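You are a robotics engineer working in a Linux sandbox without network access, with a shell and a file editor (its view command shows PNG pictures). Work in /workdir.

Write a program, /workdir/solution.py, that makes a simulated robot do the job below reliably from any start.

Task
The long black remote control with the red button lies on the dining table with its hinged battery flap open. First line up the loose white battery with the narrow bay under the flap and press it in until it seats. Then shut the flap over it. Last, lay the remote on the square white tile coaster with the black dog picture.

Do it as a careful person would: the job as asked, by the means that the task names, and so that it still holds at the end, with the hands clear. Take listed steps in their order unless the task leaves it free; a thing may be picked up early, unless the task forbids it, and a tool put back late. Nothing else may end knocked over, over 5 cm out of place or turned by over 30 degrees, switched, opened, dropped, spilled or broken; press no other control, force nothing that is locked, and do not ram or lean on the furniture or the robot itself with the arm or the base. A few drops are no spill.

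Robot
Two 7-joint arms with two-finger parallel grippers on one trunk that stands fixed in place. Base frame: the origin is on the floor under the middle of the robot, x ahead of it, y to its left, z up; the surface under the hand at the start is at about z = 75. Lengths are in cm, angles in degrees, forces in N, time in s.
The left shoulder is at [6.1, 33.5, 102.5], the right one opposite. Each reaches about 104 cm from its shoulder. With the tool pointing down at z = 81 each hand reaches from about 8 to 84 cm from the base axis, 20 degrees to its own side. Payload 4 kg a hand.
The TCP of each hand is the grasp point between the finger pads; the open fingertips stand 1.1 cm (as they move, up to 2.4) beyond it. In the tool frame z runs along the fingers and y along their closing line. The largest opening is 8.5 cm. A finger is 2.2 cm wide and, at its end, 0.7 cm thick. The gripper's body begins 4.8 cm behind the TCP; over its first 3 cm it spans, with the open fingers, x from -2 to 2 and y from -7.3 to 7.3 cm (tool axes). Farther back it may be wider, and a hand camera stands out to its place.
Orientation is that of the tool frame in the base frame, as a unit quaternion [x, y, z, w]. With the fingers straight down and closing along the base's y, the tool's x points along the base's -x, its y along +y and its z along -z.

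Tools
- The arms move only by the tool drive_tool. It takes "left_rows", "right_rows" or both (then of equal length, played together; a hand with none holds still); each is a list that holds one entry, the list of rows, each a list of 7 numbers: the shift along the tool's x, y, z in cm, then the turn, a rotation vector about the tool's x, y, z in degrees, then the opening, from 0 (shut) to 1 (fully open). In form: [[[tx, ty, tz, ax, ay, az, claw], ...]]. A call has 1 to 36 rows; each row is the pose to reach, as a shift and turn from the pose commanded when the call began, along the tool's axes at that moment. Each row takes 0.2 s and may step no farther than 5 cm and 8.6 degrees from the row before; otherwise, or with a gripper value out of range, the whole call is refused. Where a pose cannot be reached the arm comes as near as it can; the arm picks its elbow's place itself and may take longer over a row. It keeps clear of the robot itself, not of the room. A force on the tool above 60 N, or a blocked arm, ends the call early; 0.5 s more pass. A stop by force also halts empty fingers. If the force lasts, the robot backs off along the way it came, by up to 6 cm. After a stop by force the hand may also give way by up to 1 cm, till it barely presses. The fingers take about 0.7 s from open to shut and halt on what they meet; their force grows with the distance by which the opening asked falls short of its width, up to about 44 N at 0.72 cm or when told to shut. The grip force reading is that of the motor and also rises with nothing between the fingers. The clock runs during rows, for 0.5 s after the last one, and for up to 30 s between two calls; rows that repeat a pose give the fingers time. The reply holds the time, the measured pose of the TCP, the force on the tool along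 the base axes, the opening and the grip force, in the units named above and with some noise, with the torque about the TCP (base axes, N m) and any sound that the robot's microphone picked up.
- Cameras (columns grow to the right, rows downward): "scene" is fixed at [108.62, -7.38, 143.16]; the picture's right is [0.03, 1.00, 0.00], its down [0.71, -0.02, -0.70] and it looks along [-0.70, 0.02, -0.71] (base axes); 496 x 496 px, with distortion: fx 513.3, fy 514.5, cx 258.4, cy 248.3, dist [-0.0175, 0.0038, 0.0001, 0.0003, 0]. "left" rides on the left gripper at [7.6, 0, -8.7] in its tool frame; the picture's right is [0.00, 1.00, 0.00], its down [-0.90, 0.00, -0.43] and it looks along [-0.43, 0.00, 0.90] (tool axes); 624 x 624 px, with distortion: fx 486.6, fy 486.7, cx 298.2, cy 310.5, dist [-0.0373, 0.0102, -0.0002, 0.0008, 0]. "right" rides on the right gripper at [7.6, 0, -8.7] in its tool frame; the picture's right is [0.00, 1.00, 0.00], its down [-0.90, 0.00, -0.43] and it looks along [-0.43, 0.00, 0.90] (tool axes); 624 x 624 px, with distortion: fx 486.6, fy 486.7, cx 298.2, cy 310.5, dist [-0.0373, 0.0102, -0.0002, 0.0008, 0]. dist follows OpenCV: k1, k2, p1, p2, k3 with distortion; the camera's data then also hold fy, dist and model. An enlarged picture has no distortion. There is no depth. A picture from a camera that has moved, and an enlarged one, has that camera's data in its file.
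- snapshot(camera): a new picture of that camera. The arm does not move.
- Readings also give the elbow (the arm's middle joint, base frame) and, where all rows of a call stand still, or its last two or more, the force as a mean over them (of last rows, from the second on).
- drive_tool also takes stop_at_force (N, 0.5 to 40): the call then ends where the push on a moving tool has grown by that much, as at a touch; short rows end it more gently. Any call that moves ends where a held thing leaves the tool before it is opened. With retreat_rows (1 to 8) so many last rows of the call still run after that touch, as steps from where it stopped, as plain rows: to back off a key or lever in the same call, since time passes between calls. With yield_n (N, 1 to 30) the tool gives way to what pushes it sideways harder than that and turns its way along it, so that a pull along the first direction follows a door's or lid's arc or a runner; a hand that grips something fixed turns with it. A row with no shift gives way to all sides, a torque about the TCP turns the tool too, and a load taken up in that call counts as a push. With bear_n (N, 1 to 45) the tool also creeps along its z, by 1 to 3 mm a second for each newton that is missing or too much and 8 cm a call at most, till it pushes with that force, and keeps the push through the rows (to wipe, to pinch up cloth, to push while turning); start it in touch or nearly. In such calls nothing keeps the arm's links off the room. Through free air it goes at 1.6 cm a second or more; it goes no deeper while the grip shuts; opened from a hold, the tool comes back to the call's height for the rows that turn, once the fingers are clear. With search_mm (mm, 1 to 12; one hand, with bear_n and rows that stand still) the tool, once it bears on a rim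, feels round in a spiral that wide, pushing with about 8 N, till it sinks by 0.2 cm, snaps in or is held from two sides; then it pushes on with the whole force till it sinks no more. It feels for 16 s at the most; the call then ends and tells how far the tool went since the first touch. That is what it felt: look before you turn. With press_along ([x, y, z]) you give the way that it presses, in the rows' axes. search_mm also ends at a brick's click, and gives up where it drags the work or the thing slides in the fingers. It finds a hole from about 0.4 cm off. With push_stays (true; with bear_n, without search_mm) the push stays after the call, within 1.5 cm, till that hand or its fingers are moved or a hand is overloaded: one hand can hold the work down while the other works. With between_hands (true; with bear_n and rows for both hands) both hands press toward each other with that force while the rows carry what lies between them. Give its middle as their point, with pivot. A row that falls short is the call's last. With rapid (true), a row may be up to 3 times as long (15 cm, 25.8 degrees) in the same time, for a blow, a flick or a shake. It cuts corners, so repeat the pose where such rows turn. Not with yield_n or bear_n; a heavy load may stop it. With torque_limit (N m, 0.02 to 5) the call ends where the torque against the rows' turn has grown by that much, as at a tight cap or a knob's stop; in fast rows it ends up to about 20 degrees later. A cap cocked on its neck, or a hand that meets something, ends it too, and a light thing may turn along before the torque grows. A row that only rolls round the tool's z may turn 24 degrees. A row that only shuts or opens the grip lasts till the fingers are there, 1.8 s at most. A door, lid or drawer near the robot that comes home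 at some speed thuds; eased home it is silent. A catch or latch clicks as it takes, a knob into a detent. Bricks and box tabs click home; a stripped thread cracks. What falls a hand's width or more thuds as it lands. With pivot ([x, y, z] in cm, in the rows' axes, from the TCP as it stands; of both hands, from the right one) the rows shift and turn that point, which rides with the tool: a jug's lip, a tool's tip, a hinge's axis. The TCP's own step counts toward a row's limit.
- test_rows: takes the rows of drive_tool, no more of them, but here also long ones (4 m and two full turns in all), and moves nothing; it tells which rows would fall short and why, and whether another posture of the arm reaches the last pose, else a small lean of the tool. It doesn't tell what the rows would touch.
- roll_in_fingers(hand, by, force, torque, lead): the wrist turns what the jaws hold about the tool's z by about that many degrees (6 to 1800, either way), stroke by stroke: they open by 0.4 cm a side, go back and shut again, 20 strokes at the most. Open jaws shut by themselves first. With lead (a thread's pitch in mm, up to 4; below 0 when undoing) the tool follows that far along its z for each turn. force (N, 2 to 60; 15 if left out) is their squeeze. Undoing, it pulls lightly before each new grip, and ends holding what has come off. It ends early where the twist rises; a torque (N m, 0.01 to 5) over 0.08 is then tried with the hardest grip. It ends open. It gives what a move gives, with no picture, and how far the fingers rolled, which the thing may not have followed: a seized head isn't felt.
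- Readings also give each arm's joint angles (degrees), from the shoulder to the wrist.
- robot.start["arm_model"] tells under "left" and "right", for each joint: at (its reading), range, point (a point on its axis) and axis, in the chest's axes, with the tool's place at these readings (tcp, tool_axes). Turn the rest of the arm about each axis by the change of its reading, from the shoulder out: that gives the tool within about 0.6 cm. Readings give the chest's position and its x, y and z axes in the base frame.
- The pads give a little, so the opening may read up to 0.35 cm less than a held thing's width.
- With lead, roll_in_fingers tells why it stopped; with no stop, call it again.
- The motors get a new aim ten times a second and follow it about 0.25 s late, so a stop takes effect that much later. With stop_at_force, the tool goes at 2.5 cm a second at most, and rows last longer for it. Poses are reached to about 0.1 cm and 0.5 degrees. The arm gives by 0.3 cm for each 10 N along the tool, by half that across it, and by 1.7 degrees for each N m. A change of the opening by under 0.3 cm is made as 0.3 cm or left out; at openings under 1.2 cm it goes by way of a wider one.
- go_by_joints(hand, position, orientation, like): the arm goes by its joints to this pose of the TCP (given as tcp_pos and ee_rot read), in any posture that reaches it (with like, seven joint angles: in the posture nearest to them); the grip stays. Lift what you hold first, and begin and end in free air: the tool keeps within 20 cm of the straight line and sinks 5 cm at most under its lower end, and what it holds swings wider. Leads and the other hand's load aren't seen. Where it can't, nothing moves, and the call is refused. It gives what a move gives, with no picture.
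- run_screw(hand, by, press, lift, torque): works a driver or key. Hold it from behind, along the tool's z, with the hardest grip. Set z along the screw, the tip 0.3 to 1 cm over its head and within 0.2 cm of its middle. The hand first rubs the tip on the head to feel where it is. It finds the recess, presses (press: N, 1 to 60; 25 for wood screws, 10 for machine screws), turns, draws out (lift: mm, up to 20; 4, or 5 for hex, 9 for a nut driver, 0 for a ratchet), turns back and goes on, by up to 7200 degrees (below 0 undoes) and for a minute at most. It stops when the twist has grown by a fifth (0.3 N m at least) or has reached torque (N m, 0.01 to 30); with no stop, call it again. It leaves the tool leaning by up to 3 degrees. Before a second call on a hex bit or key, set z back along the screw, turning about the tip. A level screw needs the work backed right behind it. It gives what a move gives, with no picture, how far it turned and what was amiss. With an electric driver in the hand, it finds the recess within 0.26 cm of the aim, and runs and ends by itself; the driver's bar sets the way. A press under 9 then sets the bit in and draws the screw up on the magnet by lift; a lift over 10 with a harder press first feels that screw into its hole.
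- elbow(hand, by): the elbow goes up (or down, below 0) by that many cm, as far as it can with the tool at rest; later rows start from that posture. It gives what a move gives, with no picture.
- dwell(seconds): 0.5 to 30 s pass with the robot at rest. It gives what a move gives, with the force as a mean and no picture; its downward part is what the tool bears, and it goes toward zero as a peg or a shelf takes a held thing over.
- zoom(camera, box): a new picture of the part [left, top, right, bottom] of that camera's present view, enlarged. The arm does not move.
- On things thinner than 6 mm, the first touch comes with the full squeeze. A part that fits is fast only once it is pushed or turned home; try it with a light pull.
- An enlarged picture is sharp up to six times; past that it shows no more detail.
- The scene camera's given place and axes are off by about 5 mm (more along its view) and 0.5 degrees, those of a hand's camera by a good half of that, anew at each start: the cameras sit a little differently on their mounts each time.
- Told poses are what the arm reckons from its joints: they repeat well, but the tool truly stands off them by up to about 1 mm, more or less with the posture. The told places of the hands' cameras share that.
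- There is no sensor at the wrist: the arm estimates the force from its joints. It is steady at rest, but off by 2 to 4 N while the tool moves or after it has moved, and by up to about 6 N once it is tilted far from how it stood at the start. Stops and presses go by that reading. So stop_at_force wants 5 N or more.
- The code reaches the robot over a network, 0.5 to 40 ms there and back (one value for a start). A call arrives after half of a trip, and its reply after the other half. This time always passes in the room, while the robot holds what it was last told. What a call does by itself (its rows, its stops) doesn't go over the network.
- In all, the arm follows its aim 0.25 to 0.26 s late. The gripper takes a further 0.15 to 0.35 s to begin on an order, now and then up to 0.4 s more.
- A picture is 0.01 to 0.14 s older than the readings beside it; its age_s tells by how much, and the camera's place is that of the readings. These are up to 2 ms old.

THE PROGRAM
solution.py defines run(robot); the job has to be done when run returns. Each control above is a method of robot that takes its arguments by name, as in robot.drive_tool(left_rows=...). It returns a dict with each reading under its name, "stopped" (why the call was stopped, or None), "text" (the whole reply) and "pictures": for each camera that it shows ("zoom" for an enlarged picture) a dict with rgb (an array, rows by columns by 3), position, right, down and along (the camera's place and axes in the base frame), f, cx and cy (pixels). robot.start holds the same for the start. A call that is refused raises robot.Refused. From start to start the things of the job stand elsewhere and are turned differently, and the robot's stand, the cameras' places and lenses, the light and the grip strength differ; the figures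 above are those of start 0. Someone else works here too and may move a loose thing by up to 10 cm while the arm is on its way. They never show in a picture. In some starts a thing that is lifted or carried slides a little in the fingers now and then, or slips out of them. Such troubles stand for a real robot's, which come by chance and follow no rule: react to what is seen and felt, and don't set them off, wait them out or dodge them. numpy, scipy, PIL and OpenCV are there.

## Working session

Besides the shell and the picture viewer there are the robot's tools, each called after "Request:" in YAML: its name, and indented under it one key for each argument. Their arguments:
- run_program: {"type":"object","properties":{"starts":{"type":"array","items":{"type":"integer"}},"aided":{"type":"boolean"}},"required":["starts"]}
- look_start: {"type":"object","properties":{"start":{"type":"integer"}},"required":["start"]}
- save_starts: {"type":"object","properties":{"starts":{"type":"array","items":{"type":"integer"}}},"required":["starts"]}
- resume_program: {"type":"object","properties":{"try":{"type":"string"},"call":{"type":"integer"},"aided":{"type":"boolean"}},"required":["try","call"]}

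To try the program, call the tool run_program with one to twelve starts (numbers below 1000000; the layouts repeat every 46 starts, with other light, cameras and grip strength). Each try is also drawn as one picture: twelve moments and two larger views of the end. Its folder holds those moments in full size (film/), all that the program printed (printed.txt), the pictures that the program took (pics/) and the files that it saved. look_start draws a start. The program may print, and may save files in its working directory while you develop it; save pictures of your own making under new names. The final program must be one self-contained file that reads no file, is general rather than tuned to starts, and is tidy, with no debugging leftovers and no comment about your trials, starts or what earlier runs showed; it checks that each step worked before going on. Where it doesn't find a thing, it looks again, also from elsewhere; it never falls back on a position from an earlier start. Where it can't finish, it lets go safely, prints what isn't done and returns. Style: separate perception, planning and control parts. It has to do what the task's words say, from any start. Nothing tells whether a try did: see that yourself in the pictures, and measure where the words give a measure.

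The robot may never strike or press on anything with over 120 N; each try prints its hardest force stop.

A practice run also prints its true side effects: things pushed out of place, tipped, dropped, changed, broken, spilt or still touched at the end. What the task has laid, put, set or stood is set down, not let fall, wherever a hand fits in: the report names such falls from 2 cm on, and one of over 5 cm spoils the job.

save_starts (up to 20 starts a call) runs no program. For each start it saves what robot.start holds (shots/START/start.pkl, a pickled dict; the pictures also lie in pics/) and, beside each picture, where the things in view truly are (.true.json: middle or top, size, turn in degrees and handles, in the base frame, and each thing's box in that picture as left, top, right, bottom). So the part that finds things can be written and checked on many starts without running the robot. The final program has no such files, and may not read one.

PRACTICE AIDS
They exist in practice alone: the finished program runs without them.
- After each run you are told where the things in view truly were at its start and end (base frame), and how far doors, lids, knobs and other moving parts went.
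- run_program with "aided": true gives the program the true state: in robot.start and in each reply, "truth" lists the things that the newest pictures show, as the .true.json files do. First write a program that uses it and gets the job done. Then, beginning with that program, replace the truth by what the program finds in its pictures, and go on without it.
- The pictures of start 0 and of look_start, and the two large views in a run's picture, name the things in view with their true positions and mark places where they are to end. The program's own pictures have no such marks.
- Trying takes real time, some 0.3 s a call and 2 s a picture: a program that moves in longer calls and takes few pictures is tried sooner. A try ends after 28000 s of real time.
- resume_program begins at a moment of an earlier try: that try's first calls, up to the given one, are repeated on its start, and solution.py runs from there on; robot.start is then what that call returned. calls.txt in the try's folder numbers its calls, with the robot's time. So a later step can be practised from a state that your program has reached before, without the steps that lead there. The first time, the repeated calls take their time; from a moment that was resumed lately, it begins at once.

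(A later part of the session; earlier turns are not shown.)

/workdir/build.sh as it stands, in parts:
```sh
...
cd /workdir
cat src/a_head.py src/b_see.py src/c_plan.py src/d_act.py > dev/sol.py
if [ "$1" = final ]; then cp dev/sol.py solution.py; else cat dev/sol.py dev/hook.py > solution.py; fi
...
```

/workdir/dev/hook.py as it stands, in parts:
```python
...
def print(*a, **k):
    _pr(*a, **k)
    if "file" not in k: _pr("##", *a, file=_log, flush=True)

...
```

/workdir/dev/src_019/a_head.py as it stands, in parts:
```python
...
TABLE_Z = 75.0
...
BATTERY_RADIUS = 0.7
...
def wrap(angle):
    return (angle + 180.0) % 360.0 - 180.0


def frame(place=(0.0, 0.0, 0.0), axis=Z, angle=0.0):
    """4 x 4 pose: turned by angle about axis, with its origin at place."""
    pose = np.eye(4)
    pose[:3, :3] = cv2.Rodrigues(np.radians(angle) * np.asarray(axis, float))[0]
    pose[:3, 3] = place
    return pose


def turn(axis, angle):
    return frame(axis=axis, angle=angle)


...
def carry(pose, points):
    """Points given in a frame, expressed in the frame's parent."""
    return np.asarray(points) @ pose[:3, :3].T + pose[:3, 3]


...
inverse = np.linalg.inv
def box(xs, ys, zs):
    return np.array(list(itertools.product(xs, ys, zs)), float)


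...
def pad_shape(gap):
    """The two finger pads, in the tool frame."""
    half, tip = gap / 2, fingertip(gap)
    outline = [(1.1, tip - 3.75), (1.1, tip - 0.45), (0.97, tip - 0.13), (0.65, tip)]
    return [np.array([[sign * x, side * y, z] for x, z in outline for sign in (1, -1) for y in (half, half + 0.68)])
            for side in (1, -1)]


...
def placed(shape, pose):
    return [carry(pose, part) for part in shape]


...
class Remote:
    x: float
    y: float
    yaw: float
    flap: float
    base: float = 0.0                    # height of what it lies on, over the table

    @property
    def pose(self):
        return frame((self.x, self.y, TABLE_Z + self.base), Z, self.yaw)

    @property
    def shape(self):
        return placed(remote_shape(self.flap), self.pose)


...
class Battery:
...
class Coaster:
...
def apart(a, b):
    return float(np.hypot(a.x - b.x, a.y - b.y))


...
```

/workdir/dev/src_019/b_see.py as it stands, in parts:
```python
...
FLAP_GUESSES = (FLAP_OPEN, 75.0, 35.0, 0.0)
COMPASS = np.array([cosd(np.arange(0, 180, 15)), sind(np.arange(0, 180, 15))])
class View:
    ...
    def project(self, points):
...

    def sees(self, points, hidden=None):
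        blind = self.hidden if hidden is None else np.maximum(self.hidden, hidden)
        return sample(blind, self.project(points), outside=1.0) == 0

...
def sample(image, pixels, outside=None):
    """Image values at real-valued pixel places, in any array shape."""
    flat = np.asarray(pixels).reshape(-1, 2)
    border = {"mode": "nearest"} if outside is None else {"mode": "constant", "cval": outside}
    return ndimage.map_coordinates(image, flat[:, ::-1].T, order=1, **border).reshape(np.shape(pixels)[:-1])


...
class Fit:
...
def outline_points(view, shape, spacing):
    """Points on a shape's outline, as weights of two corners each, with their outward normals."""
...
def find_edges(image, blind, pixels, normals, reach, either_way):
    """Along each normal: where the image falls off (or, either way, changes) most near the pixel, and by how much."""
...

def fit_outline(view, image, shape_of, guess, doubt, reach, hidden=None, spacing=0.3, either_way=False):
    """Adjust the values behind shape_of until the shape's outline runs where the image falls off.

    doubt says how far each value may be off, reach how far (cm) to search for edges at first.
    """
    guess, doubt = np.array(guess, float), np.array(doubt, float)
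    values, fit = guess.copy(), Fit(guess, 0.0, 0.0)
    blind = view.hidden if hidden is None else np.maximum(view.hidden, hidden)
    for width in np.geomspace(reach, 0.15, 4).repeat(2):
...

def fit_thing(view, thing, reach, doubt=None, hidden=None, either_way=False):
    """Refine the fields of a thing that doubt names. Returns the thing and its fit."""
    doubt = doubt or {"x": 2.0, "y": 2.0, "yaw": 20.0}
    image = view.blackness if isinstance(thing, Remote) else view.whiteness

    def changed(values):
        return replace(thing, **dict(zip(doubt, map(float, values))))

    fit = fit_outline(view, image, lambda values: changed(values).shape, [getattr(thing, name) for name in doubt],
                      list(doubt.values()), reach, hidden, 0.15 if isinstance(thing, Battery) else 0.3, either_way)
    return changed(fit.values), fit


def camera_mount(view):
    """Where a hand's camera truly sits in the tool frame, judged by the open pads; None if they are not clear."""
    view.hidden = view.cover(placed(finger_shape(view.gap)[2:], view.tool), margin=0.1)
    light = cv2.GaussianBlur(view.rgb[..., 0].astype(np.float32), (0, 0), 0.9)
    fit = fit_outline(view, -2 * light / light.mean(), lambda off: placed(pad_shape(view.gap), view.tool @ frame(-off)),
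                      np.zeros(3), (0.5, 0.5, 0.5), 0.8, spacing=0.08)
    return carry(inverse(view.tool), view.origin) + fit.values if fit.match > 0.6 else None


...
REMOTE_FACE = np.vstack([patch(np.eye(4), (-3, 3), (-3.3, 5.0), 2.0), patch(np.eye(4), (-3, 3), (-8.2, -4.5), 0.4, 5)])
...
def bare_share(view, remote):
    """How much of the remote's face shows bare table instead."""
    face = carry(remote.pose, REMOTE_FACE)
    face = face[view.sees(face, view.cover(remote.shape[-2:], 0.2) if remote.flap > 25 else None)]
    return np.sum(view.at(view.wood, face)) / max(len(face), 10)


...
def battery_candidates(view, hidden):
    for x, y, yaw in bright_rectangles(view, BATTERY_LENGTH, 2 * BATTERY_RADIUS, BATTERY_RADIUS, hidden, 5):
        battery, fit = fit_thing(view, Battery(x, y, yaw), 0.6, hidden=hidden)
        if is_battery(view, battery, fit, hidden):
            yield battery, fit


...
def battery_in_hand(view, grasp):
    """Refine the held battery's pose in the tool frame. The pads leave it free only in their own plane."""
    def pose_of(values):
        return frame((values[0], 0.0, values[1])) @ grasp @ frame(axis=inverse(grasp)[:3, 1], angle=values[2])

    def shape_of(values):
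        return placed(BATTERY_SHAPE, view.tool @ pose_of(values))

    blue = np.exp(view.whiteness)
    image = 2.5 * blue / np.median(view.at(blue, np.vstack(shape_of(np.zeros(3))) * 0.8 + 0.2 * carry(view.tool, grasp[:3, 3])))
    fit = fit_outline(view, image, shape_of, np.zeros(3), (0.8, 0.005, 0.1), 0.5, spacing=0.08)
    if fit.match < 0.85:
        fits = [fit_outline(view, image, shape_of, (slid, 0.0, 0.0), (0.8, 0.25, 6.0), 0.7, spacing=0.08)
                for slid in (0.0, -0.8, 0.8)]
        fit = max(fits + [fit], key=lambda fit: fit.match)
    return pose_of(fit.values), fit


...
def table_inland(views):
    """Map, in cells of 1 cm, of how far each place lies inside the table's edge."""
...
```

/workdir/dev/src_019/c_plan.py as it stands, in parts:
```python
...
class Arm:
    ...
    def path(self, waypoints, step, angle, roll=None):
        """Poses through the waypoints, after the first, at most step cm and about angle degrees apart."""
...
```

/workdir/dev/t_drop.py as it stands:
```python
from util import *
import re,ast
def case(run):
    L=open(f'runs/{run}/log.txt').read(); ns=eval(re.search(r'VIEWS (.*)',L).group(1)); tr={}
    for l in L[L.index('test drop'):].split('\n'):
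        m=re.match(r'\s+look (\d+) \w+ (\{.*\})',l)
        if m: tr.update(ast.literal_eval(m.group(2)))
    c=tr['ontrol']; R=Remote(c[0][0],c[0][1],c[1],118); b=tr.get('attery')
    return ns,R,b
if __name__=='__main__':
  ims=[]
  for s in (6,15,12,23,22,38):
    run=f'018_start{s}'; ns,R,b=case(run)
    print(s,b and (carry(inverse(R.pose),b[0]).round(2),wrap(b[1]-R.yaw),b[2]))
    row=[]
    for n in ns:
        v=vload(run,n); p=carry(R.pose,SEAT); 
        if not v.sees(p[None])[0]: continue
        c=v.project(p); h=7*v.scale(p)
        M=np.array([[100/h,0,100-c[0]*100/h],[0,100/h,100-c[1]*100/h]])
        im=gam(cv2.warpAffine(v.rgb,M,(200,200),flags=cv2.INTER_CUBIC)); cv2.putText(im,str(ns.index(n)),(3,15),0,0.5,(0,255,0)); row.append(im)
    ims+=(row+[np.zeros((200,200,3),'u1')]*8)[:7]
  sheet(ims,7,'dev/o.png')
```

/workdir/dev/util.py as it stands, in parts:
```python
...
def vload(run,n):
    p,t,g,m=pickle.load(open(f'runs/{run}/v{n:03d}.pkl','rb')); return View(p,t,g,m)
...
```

```bash
cd /workdir && python3 - <<'E'
import sys; sys.path.insert(0,'/workdir/dev'); from sub import sub
s=open('src/b_see.py').read()
a=s.index('def fit_outline('); b=s.index('def camera_mount(')
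new='''def edge_terms(view, image, blind, shape_of, values, doubt, width, spacing, either_way):
    """For points on the outline: if they are seen, their normals, the nearest edges, and how the values move them."""
    first, second, share, normals = outline_points(view, shape_of(values), spacing)

    def points_at(trial):
        corners = np.vstack(shape_of(trial))
        return corners[first] + share * (corners[second] - corners[first])

    points = points_at(values)
    pixels, scale = view.project(points), view.scale(points)
    span = np.maximum(width * scale, 2.5)
    offset, contrast = find_edges(image, blind, pixels, normals, span, either_way)
    slopes = np.stack([np.sum((view.project(points_at(values + nudge)) - pixels) * normals, axis=1) / 0.01 / scale
                       for nudge in np.diag(0.01 * doubt)], axis=1)
    return view.sees(points, blind), normals, offset / scale, contrast, slopes, 0.3 * span / scale, scale


def fit_outline(sights, shape_of, guess, doubt, reach, spacing=0.3, either_way=False):
    """Adjust the values behind shape_of until the shape's outline runs where the images fall off.

    sights holds (view, image, mask of blind pixels) for each picture; doubt says how far each value may be off,
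    reach how far (cm) to search for edges at first.
    """
    guess, doubt = np.array(guess, float), np.array(doubt, float)
    values, fit = guess.copy(), Fit(guess, 0.0, 0.0)
    finest = 0.15 if len(sights) == 1 else 0.4           # several cameras never quite agree
    for width in np.geomspace(reach, finest, 4).repeat(2):
        terms = [edge_terms(*sight, shape_of, values, doubt, width, spacing, either_way) for sight in sights]
        seen, normals, offset, contrast, slopes, spread, scale = map(np.concatenate, zip(*terms))
        if seen.sum() < 8:
            return Fit(values, 0.0, 0.0)
        trust = seen * np.clip(contrast / 0.25, 0, 1) ** 2
        step = np.zeros(len(values))
        for _ in range(4):
            weight = trust / (spread ** 2 + (offset - slopes @ step) ** 2)
            step = np.linalg.solve(slopes.T @ (slopes * weight[:, None]) + np.eye(len(values)),
                                   slopes.T @ (weight * offset) - (values - guess) / doubt)
        values = values + step * doubt
        on_edge = (contrast > 0.12) & (np.abs(offset - slopes @ step) < np.maximum(finest / 1.5, 1.5 / scale))
        facing = np.abs(normals[seen] @ COMPASS) ** 3
        fit = Fit(values, float(np.min(on_edge[seen] @ facing / (facing.sum(axis=0) + 0.5))), float(seen.mean()))
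    return fit


def fit_thing(views, thing, reach, doubt=None, hidden=0.0, either_way=False):
    """Refine the fields of a thing that doubt names, in one view or several together. Returns the thing and its fit."""
    doubt = doubt or {"x": 2.0, "y": 2.0, "yaw": 20.0}
    sights = [(view, view.blackness if isinstance(thing, Remote) else view.whiteness, np.maximum(view.hidden, hidden))
              for view in views]

    def changed(values):
        return replace(thing, **dict(zip(doubt, map(float, values))))

    fit = fit_outline(sights, lambda values: changed(values).shape, [getattr(thing, name) for name in doubt],
                      list(doubt.values()), reach, 0.15 if isinstance(thing, Battery) else 0.3, either_way)
    return changed(fit.values), fit


'''
s=s[:a]+new+s[b:]
s=s.replace('fit_thing(view,','fit_thing([view],')
s=s.replace('hidden=None','hidden=0.0').replace('''        blind = self.hidden if hidden is None else np.maximum(self.hidden, hidden)
        return sample(blind, self.project(points), outside=1.0) == 0''','''        return sample(np.maximum(self.hidden, hidden), self.project(points), outside=1.0) == 0''')
s=s.replace('if remote.flap > 25 else None)]','if remote.flap > 25 else 0.0)]')
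open('src/b_see.py','w').write(s)
sub('b_see.py',
('''    fit = fit_outline(view, -2 * light / light.mean(), lambda off: placed(pad_shape(view.gap), view.tool @ frame(-off)),
                      np.zeros(3), (0.5, 0.5, 0.5), 0.8, spacing=0.08)''',
'''    fit = fit_outline([(view, -2 * light / light.mean(), view.hidden)],
                      lambda off: placed(pad_shape(view.gap), view.tool @ frame(-off)),
                      np.zeros(3), (0.5, 0.5, 0.5), 0.8, spacing=0.08)'''),
('''    fit = fit_outline(view, image, shape_of, np.zeros(3), (0.8, 0.005, 0.1), 0.5, spacing=0.08)''',
'''    sights = [(view, image, view.hidden)]
    fit = fit_outline(sights, shape_of, np.zeros(3), (0.8, 0.005, 0.1), 0.5, spacing=0.08)'''),
('fits = [fit_outline(view, image, shape_of,','fits = [fit_outline(sights, shape_of,'),
)
sub('a_head.py',
('''    base: float = 0.0                    # height of what it lies on, over the table

    @property
    def pose(self):
        return frame((self.x, self.y, TABLE_Z + self.base), Z, self.yaw)
''','''    base: float = 0.0                    # height of its underside's middle over the table
    pitch: float = 0.0                   # it is tilted where it lies partly on something
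    roll: float = 0.0

    @property
    def pose(self):
        return frame((self.x, self.y, TABLE_Z + self.base), Z, self.yaw) @ turn(X, self.pitch) @ turn(Y, self.roll)
'''),
('''    base: float = 0.0

    @property
    def pose(self):
        return frame((self.x, self.y, TABLE_Z + self.base + BATTERY_RADIUS), Z, self.yaw)
''','''    base: float = 0.0
    pitch: float = 0.0

    @property
    def pose(self):
        return frame((self.x, self.y, TABLE_Z + self.base + BATTERY_RADIUS), Z, self.yaw) @ turn(Y, self.pitch)
'''))
E
./build.sh; grep -n "hidden" src/*.py | cut -c1-170
cat > dev/surveys.py <<'E'
from util import *
import re, ast
def surveys(run):
    """(view numbers, logged Remote, logged Battery, truth dict) for each read_scene of a run"""
    L=open(f'runs/{run}/log.txt').read().split('\n'); tr={}
    for l in L:
        m=re.match(r'\s+look (\d+) \w+ (\{.*\})',l)
        if m: tr.update(ast.literal_eval(m.group(2)))
        if l.startswith('PLAN'): tr={}
        m=re.match(r'\s+read_scene R(\[.*?\]) (None|B\[.*?\]) C(\[.*?\]) views (.*)',l)
        if m: yield eval(m.group(4)),Remote(*eval(m.group(1))),None if m.group(2)=='None' else Battery(*eval(m.group(2)[1:])),Coaster(*eval(m.group(3))),dict(tr)
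def th(t): return t and type(t).__name__[0] + str([round(float(v), 2) for v in t.__dict__.values()])
E
cat > dev/t_joint.py <<'E'
from surveys import *
D={"x":2.,"y":2.,"yaw":10.,"flap":5.,"base":0.7,"pitch":4.,"roll":8.}
for run in sys.argv[1:]:
    for k,(ns,R,B,C,tr) in enumerate(surveys(run)):
        if k>4: break
        vs=[vload(run,n) for n in ns]
        for sel in ([vs] if len(vs)<6 else [vs,[vs[i] for i in (0,3,4,7,8)]]):
          vv=[v for v in sel if v.tool is not None and v.sees(carry(R.pose,REMOTE_FACE)).mean()>0.5]
          t=time.time()
          res=[fit_thing(vv,replace(R,flap=f,base=R.base+0.3),1.5,D) for f in FLAP_GUESSES]
          r,f=max(res,key=lambda e:e[1].match)
          top=carry(r.pose,box((-3.6,3.6),(-8.75,8.75),(0,)))[:,2]-75
          print(run,k,len(vv),th(r),[round(e[1].match,2) for e in res],top.round(1),tr.get('ontrol'),tr.get('y flap'),f'{time.time()-t:.1f}s')
E
cd /workdir && PYTHONPATH=dev python3 dev/t_joint.py 019_start27 019_start22 019_start1 019_start30
```

```text
src/b_see.py:25:        self.hidden = self.cover([] if tool is None else placed(finger_shape(gap) + [palm], tool),
src/b_see.py:53:    def sees(self, points, hidden=0.0):
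src/b_see.py:54:        return sample(np.maximum(self.hidden, hidden), self.project(points), outside=1.0) == 0
src/b_see.py:95:        wood = (self.warmth > warmth - 0.35) & (np.abs(self.hue - hue) < 0.3) & (self.hidden == 0)
src/b_see.py:222:def fit_thing(views, thing, reach, doubt=None, hidden=0.0, either_way=False):
src/b_see.py:225:    sights = [(view, view.blackness if isinstance(thing, Remote) else view.whiteness, np.maximum(view.hidden, hidden))
src/b_see.py:238:    view.hidden = view.cover(placed(finger_shape(view.gap)[2:], view.tool), margin=0.1)
src/b_see.py:240:    fit = fit_outline([(view, -2 * light / light.mean(), view.hidden)],
src/b_see.py:255:def bright_rectangles(view, length, width, height, hidden, count):
src/b_see.py:259:    seen = cv2.erode(view.sees(grid, hidden).astype(np.float32), np.ones((3, 3)))
src/b_see.py:286:def looks_white(view, inside, around, hidden):
src/b_see.py:288:    inside, around = inside[view.sees(inside, hidden)], around[view.sees(around, hidden)]
src/b_see.py:295:def is_battery(view, battery, fit, hidden=0.0):
src/b_see.py:298:    return fit.match > 0.7 and fit.seen > 0.55 and looks_white(view, inside, around, hidden)
src/b_see.py:301:def is_coaster(view, coaster, fit, hidden=0.0):
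src/b_see.py:303:    if fit.match < 0.65 or fit.seen < 0.3 or not looks_white(view, inside, patch(coaster.pose, (-9, 9), (-9, 9), 0), hidden):
src/b_see.py:306:    seen = view.sees(middle, hidden)
src/b_see.py:307:    white = np.percentile(view.at(view.whiteness, inside[view.sees(inside, hidden)]), 70)
src/b_see.py:322:def battery_candidates(view, hidden):
src/b_see.py:323:    for x, y, yaw in bright_rectangles(view, BATTERY_LENGTH, 2 * BATTERY_RADIUS, BATTERY_RADIUS, hidden, 5):
src/b_see.py:324:        battery, fit = fit_thing([view], Battery(x, y, yaw), 0.6, hidden=hidden)
src/b_see.py:325:        if is_battery(view, battery, fit, hidden):
src/b_see.py:329:def coaster_candidates(view, hidden, expected=None):
src/b_see.py:330:    guesses = [Coaster(*place) for place in bright_rectangles(view, COASTER_SIDE, COASTER_SIDE, COASTER_HEIGHT, hidden, 4)]
src/b_see.py:332:        coaster, fit = fit_thing([view], guess, 1.0 + view.slack, hidden=hidden)
src/b_see.py:333:        if is_coaster(view, coaster, fit, hidden):
src/b_see.py:359:def refind_remote(view, remote, hidden=0.0):
src/b_see.py:361:    found, fit = fit_thing([view], remote, 0.9, {"x": 1.0, "y": 1.0, "yaw": 0.2, "flap": 0.5}, hidden)
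src/b_see.py:413:    sights = [(view, image, view.hidden)]Traceback (most recent call last):
  File "/workdir/dev/t_joint.py", line 1, in <module>
    from surveys import *
  File "/workdir/dev/surveys.py", line 1, in <module>
    from util import *
  File "/workdir/dev/util.py", line 2, in <module>
    from sol import *
  File "/workdir/dev/sol.py", line 11, in <module>
    import cv2
ModuleNotFoundError: No module named 'cv2'
```

```bash
cd /workdir && python3 dev/t_joint.py 019_start27 019_start22 019_start1 019_start30
```

```text
019_start27 0 4 R[77.32, 1.5, 7.08, 116.74, -0.32, -0.06, -0.43] [0.69, 0.68, 0.56, 0.56] [-0.3 -0.4 -0.3 -0.3] ([77.2, 1.4, 76.0], 7.0, 0) 118.0 0.6s
019_start27 1 7 R[73.42, 9.85, 50.28, -30.34, 0.85, 0.95, -15.36] [0.68, 0.66, 0.58, 0.69] [-0.3  0.   1.7  1.9] ([73.4, 9.6, 76.7], 50.0, 12) 118.7 1.0s
019_start27 1 4 R[73.38, 9.85, 50.99, 120.66, 0.64, 2.85, -10.94] [0.61, 0.52, 0.43, 0.42] [-0.5  0.4  0.9  1.8] ([73.4, 9.6, 76.7], 50.0, 12) 118.7 0.5s
019_start27 2 7 R[73.5, 9.85, 50.76, 101.96, 0.68, 2.03, -14.43] [0.67, 0.68, 0.56, 0.68] [-0.5  0.1  1.3  1.9] ([73.4, 9.6, 76.7], 50.0, 12) 118.7 1.1s
019_start27 2 4 R[73.45, 9.85, 50.98, 121.58, 0.58, 2.97, -10.83] [0.63, 0.53, 0.43, 0.43] [-0.5  0.4  0.8  1.7] ([73.4, 9.6, 76.7], 50.0, 12) 118.7 0.5s
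019_start27 3 7 R[73.52, 9.87, 50.96, 102.61, 0.64, 2.4, -14.12] [0.67, 0.69, 0.52, 0.65] [-0.6  0.1  1.2  1.9] ([73.4, 9.6, 76.7], 50.0, 12) 118.7 0.9s
019_start27 3 4 R[73.45, 9.86, 51.15, 121.84, 0.57, 2.92, -10.87] [0.65, 0.54, 0.43, 0.46] [-0.5  0.3  0.8  1.7] ([73.4, 9.6, 76.7], 50.0, 12) 118.7 0.5s
019_start27 4 7 R[73.49, 9.83, 50.81, 120.19, 0.71, 1.83, -11.9] [0.74, 0.7, 0.54, 0.72] [-0.3  0.2  1.2  1.7] ([73.4, 9.6, 76.7], 50.0, 12) 118.7 1.2s
019_start27 4 4 R[73.46, 9.83, 51.16, 121.88, 0.58, 2.62, -10.92] [0.67, 0.56, 0.45, 0.46] [-0.5  0.3  0.9  1.7] ([73.4, 9.6, 76.7], 50.0, 12) 118.7 0.5s
019_start22 0 4 R[66.83, 8.25, 265.12, 113.62, -0.02, -0.03, 0.64] [0.78, 0.72, 0.68, 0.65] [ 0.   0.  -0.1 -0.1] ([66.8, 8.1, 76.0], -95.0, 0) 118.0 0.5s
019_start22 1 4 R[61.31, -3.05, 195.63, 114.79, -0.02, -1.3, 0.01] [0.78, 0.69, 0.64, 0.65] [ 0.2 -0.2  0.2 -0.2] ([61.2, -3.2, 76.0], -165.0, 0) 118.0 0.5s
019_start22 2 4 R[61.2, -2.85, 195.68, 117.74, -0.03, -1.37, -0.22] [0.77, 0.7, 0.65, 0.64] [ 0.2 -0.2  0.2 -0.2] ([61.1, -3.0, 76.0], -165.0, 0) 120.9 0.5s
019_start22 3 4 R[61.18, -2.75, 195.56, -2.14, 0.0, -0.99, -2.11] [0.58, 0.6, 0.64, 0.63] [ 0.  -0.3  0.3 -0. ] ([61.1, -2.9, 76.0], -165.0, 0) -0.0 0.5s
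019_start22 4 3 R[56.48, -42.81, 159.51, 1.16, 0.41, -0.15, 1.61] [0.71, 0.67, 0.98, 0.97] [0.5 0.5 0.3 0.3] ([56.3, -42.8, 76.8], 160.0, 0) -0.0 0.4s
019_start22 4 2 R[56.52, -42.83, 159.28, 0.39, 0.33, 0.31, 1.47] [0.55, 0.57, 0.73, 0.96] [0.4 0.5 0.2 0.3] ([56.3, -42.8, 76.8], 160.0, 0) -0.0 0.3s
019_start1 0 4 R[82.98, 5.8, 61.45, 118.05, 0.15, 0.38, 2.3] [0.78, 0.53, 0.49, 0.52] [ 0.2  0.3 -0.1  0.1] ([83.0, 5.9, 76.0], 62.0, 0) 118.0 0.5s
019_start1 1 3 R[57.14, 16.98, 179.86, 117.78, 0.09, 0.93, -0.41] [0.8, 0.78, 0.77, 0.58] [-0.1  0.2 -0.   0.3] ([57.1, 16.9, 76.0], -180.0, 0) 118.1 0.4s
019_start1 2 3 R[57.08, 17.05, 179.7, 122.18, 0.15, 0.81, -0.19] [0.8, 0.71, 0.71, 0.64] [0.  0.3 0.  0.3] ([57.0, 17.0, 76.0], 180.0, 0) 123.1 0.5s
019_start1 3 3 R[57.06, 17.01, 179.68, 1.11, -0.05, 1.26, -6.61] [0.61, 0.6, 0.79, 0.85] [-0.7 -0.3  0.2  0.6] ([57.1, 17.0, 76.0], 180.0, 0) -0.0 0.4s
019_start1 4 4 R[58.95, 0.59, 219.46, -0.49, 0.95, -0.17, -1.58] [0.58, 0.59, 0.79, 0.79] [0.9 0.8 1.1 1. ] ([59.0, 0.6, 76.8], -140.0, 0) -0.0 0.6s
019_start30 0 4 R[70.57, 2.26, 92.92, 116.01, 0.05, -0.07, -0.49] [0.89, 0.9, 0.65, 0.78] [0.  0.  0.1 0.1] ([70.6, 2.4, 76.0], 93.0, 0) 118.0 0.5s
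019_start30 1 4 R[63.06, 4.99, 165.07, 116.96, 0.08, -0.46, -0.7] [0.92, 0.91, 0.79, 0.69] [ 0.1 -0.   0.2  0.1] ([63.1, 5.1, 76.0], 165.0, 0) 118.1 0.5s
019_start30 2 4 R[62.9, 4.94, 165.43, 117.07, 0.09, -0.68, -0.54] [0.96, 0.94, 0.79, 0.7] [ 0.2 -0.   0.2  0. ] ([62.9, 4.9, 76.0], 165.0, 0) 118.2 0.6s
019_start30 3 4 R[62.94, 4.92, 164.89, -3.75, 0.11, -0.58, -2.09] [0.58, 0.69, 0.94, 0.94] [ 0.1 -0.1  0.3  0.2] ([63.0, 4.9, 76.0], 165.0, 0) -0.0 0.6s
019_start30 4 2 R[60.23, -16.01, 159.93, 10.11, 0.33, 3.63, -0.6] [0.8, 0.72, 0.84, 0.99] [-0.3  0.8 -0.2  0.9] ([60.3, -15.9, 76.8], 160.0, 0) -0.0 0.3s
```

```bash
cd /workdir && cat > dev/t_jb.py <<'E'
from surveys import *
from t_drop import case
D={"x":2.,"y":2.,"yaw":15.,"base":1.0,"pitch":5.}
def go(vs,R,b):
    inland=table_inland(vs)
    c=[(round(f.quality,2),k,t) for k,v in enumerate(vs) for t,f in battery_candidates(v,0.0) if apart(t,R)<25]
    print('   cands',[(q,k,carry(inverse(R.pose),t.pose[:3,3])[:2].round(1).tolist()) for q,k,t in c])
    if not c: return
    q,k,B=max(c,key=lambda e:e[0]-0.25*vs[e[1]].slack)
    out=[]
    for base in (0,0.5,1.1,2.0):
        p=B.pose[:3,3]; p=p+(vs[k].origin-p)*base/(vs[k].origin-p)[2]
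        g=replace(B,x=p[0],y=p[1],base=base)
        vv=[v for v in vs if v.tool is not None and v.sees(p[None])[0]]
        r,f=fit_thing(vv,g,0.8,D)
        print('     ',base,len(vv),carry(inverse(R.pose),r.pose[:3,3]).round(2),round(wrap(r.yaw-R.yaw),1),round(r.pitch,1),round(f.match,2))
for s in (6,15,12,23,22,38):
    run=f'018_start{s}'; ns,R,b=case(run)
    print(s,b and (carry(inverse(R.pose),b[0]).round(2),wrap(b[1]-R.yaw),b[2]))
    vs=[vload(run,n) for n in ns]
    go([vs[i] for i in (0,3,4,7,8)],R,b); go(vs,R,b)
E
python3 dev/t_jb.py
```

```text
6 (array([-0.15, -8.7 ,  1.1 ]), 0.0, 25)
   cands [(0.97, 1, [0.2, -8.7]), (0.96, 3, [-0.5, -8.4]), (0.97, 4, [0.1, -9.2])]
      0 4 [-0.17 -8.64  0.93] -178.9 -0.3 0.89
      0.5 4 [-0.17 -8.64  0.93] -178.9 -0.3 0.89
      1.1 4 [-0.17 -8.64  0.93] -178.9 -0.3 0.89
      2.0 4 [-0.26 -8.65  1.01] -179.1 0.7 0.95
   cands [(0.97, 2, [-0.1, -8.7]), (0.97, 3, [0.2, -8.7]), (0.97, 5, [-0.5, -8.8]), (0.96, 7, [-0.5, -8.4]), (0.97, 8, [0.1, -9.2])]
      0 7 [-0.32 -8.66  1.12] -179.3 2.1 0.89
      0.5 7 [-0.32 -8.66  1.12] -179.3 2.1 0.89
      1.1 7 [-0.32 -8.66  1.12] -179.3 2.1 0.89
      2.0 7 [-0.32 -8.66  1.12] -179.3 2.1 0.88
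15 (array([-0.11, -6.34,  1.8 ]), 3.0, 140)
   cands [(0.97, 1, [1.2, -5.1]), (0.97, 4, [1.1, -6.8])]
      0 3 [ 1.43 -4.64  0.26] -175.6 -1.0 0.6
      0.5 3 [ 0.19 -6.18  1.68] -177.9 1.0 0.73
      1.1 3 [-0.1  -6.44  1.9 ] -171.7 -5.8 0.63
      2.0 3 [-0.13 -6.61  2.07] -178.2 -0.1 0.84
   cands [(0.97, 3, [1.2, -5.1]), (0.97, 8, [1.1, -6.8])]
      0 5 [ 1.7  -4.58  0.22] -177.9 0.4 0.5
      0.5 5 [-0.17 -6.33  1.76] -176.7 -0.4 0.74
      1.1 6 [-0.18 -6.4   1.75] -175.9 -0.4 0.7
      2.0 6 [-0.18 -6.41  1.75] -175.8 -0.5 0.7
12 (array([-0.09, -6.32,  1.8 ]), 0.0, 1)
   cands [(0.97, 4, [0.7, -6.6])]
      0 3 [-0.02 -6.56  1.69] -0.9 -3.5 0.54
      0.5 3 [ 1.15 -6.58  1.73] -1.0 -4.2 0.2
      1.1 3 [ 1.15 -6.58  1.73] -1.0 -4.3 0.2
      2.0 3 [ 2.05 -6.92  2.68] -0.7 -1.3 0.17
   cands [(0.86, 2, [-0.6, -7.1]), (0.97, 8, [0.7, -6.6])]
      0 7 [-0.08 -6.58  1.84] -0.5 0.0 0.68
      0.5 6 [-0.08 -6.58  1.84] -0.5 0.1 0.66
      1.1 6 [-0.08 -6.58  1.85] -0.5 0.1 0.66
      2.0 6 [-0.08 -6.58  1.85] -0.5 0.1 0.66
23 (array([-0.06, -8.  ,  1.1 ]), 21.0, 33)
   cands [(0.97, 4, [0.6, -7.2])]
      0 3 [ 0.45 -7.68  0.8 ] -157.6 -2.0 0.35
      0.5 3 [-0.37 -7.98  0.8 ] -159.3 0.9 0.71
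      1.1 2 [-0.33 -7.98  0.82] -160.2 2.1 0.99
      2.0 2 [-0.04 -8.21  3.19] -156.5 -20.4 0.62
   cands [(0.97, 1, [-0.1, -8.1]), (0.77, 2, [-0.3, -7.9]), (0.97, 8, [0.6, -7.2])]
      0 6 [-0.23 -8.11  1.2 ] -159.1 1.0 0.93
      0.5 6 [-0.23 -8.11  1.2 ] -159.1 1.0 0.93
      1.1 5 [-0.23 -8.06  1.04] -159.1 0.5 0.82
      2.0 5 [-0.23 -8.06  1.05] -159.2 1.0 0.83
22 (array([ 1.14, -5.79,  1.8 ]), 4.0, 22)
   cands [(0.8, 0, [0.8, -5.7])]
      0 3 [ 0.82 -5.64  0.52] -166.2 -18.9 0.33
      0.5 3 [ 0.89 -5.92  1.78] -173.8 14.9 0.46
      1.1 3 [ 0.89 -5.93  1.79] -173.6 14.7 0.46
      2.0 3 [ 0.9  -5.98  1.84] -172.1 13.2 0.47
   cands [(0.8, 0, [0.8, -5.7])]
      0 6 [ 0.96 -5.91  1.75] -176.5 17.4 0.76
      0.5 6 [ 0.96 -5.91  1.75] -176.5 17.4 0.76
      1.1 6 [ 0.96 -5.91  1.75] -176.5 17.4 0.76
      2.0 6 [ 0.96 -5.91  1.75] -176.5 17.4 0.76
38 (array([-0.07, -6.29,  1.2 ]), 0.0, 52)
   cands [(0.97, 1, [0.2, -6.2])]
      0 4 [-0.07 -6.53  1.08] 179.6 2.3 0.76
      0.5 3 [-0.07 -6.54  1.09] 180.0 1.7 0.72
      1.1 3 [-0.08 -6.54  1.1 ] -179.9 1.4 0.74
      2.0 3 [-1.1  -8.47  3.13] -179.6 1.0 0.34
   cands [(0.97, 2, [0.2, -6.5]), (0.97, 3, [0.2, -6.2])]
      0 7 [-0.08 -6.53  1.09] 179.5 2.6 0.8
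      0.5 6 [-0.08 -6.54  1.09] 179.7 2.4 0.78
      1.1 6 [-0.08 -6.54  1.09] 179.7 2.4 0.78
      2.0 5 [-0.08 -6.54  1.09] 179.4 2.9 0.87
```

```bash
cd /workdir && cat dev/t_plan.py; python3 --version; cat > dev/t_bay.py <<'E'
import re,glob,numpy as np
for run in sorted(glob.glob('runs/01[6-9]_start*')):
    L=open(run+'/log.txt').read().split('\n'); R=None
    for l in L:
        m=re.match(r'\s+refind_remote \d+ R(\[.*?\])',l)
        if m: R=eval(m.group(1))
        m=re.match(r'\s+battery_in_bay \d+ B(\[.*?\]) (.*)',l)
        if m:
            B=eval(m.group(1)); a=np.radians(R[2]); d=np.subtract(B[:2],R[:2])
            print(run[5:],round(d@[np.cos(a),np.sin(a)],2),round(d@[-np.sin(a),np.cos(a)]+6.21,2),round(B[2]-R[2],1),B[3],m.group(2))
E
python3 dev/t_bay.py
```

```text
from util import *
def synth(s):
    R,B,C=true_things(s)
    sc=pickle.load(open('dev/scene9.pkl','rb'))   # battery at (68.1,20)
    d=np.array([B.x-68.1,B.y-20,0])
    grid=table_grid(0,1.0)
    inl=np.minimum(grid[...,0]-(51+d[0]),grid[...,1]+46-d[1]); inl=np.minimum(inl,45-grid[...,1])
    return Scene(R,B,C,sc.clutter+d,inl)
def show(p,arms=None):
    return f"{p.arm.name} {p.grip.name} -> "+(f"({p.goal.x:.0f},{p.goal.y:.0f},{p.goal.yaw:.0f})" if hasattr(p.goal,'x') else '')+f" strain {p.arm.strain(np.array(p.route)).max():.2f} lift {p.route[min(1,len(p.route)-1)][2,3]-p.route[0][2,3]:.1f}"
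if __name__=='__main__':
  for s in (map(int,sys.argv[1:]) if sys.argv[1:] else range(46)):
    d=start(s); arms=[Arm(d,h) for h in HANDS]; sc=synth(s); t=time.time(); line=f'{s:2d} R({sc.remote.x:.0f},{sc.remote.y:.0f},{sc.remote.yaw:.0f}) '
    for k in range(4):
        P=Planner(arms,sc,Counter(),0.5); p=next(P.insertions(),None)
        if p and P.presses(): line+=' | INS '+show(p); break
        p=next(P.remote_moves(True,True),None)
        if p is None: line+=' | STUCK'; break
        line+=' | MOVE '+show(p); sc=replace(sc,remote=p.goal)
    sc=replace(sc,battery=None,remote=replace(sc.remote,flap=0.))
    for k in range(3):
        P=Planner(arms,sc,Counter(),0.5); p=next(P.layings(),None)
        if p: line+=' | LAY '+show(p); break
        p=next(P.remote_moves(False,False),None)
        if p is None: line+=' | STUCK'; break
        line+=' | MOVE '+show(p); sc=replace(sc,remote=p.goal)
    print(line.replace("'",''),f'{time.time()-t:.0f}s',flush=True)
Python 3.13.15
016_start13 -0.01 -0.01 -0.9 0.78 m0.97 s1.00
016_start26 -0.03 -0.01 -0.7 0.73 m0.97 s1.00
016_start29 -0.03 -0.33 -2.0 0.91 m0.97 s1.00
016_start3 -0.02 -0.26 0.3 0.82 m0.97 s1.00
016_start37 -0.02 -0.28 -1.0 0.74 m0.97 s1.00
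017_start10 -0.01 0.03 -0.2 0.83 m0.97 s1.00
017_start12 -0.01 -0.37 -0.4 0.94 m0.97 s1.00
017_start15 -0.02 0.01 -0.4 0.8 m0.97 s1.00
017_start16 -0.01 0.02 0.0 0.8 m0.92 s1.00
017_start18 -0.01 -0.29 -0.7 0.81 m0.97 s1.00
017_start19 -0.01 0.0 -0.6 0.78 m0.97 s1.00
017_start20 -0.01 0.02 0.0 0.79 m0.97 s1.00
017_start4 -0.04 0.07 -0.6 0.88 m0.97 s1.00
017_start41 -0.02 0.03 0.4 0.82 m0.97 s1.00
017_start6 -0.04 0.08 -0.0 0.92 m0.97 s1.00
017_start7 -0.01 -0.32 0.2 0.87 m0.97 s1.00
017_start8 -0.01 0.0 -0.4 0.82 m0.97 s1.00
019_start1 -0.0 -0.04 -0.2 0.7 m0.92 s1.00
019_start11 -0.03 -0.27 -0.4 0.77 m0.97 s1.00
019_start14 -0.02 -0.03 -0.8 0.74 m0.97 s1.00
019_start17 -0.04 0.02 0.1 0.83 m0.97 s1.00
019_start21 -0.0 -0.02 -0.4 0.73 m0.97 s1.00
019_start22 -0.03 -0.31 0.1 0.9 m0.97 s1.00
019_start24 -0.03 -0.29 -0.2 0.87 m0.97 s1.00
019_start25 -0.03 -0.34 0.7 1.06 m0.97 s1.00
019_start28 -0.02 0.02 -0.5 0.83 m0.97 s1.00
019_start30 0.01 0.02 -0.6 0.81 m0.97 s1.00
019_start5 -0.03 -0.02 0.9 0.71 m0.97 s1.00
```

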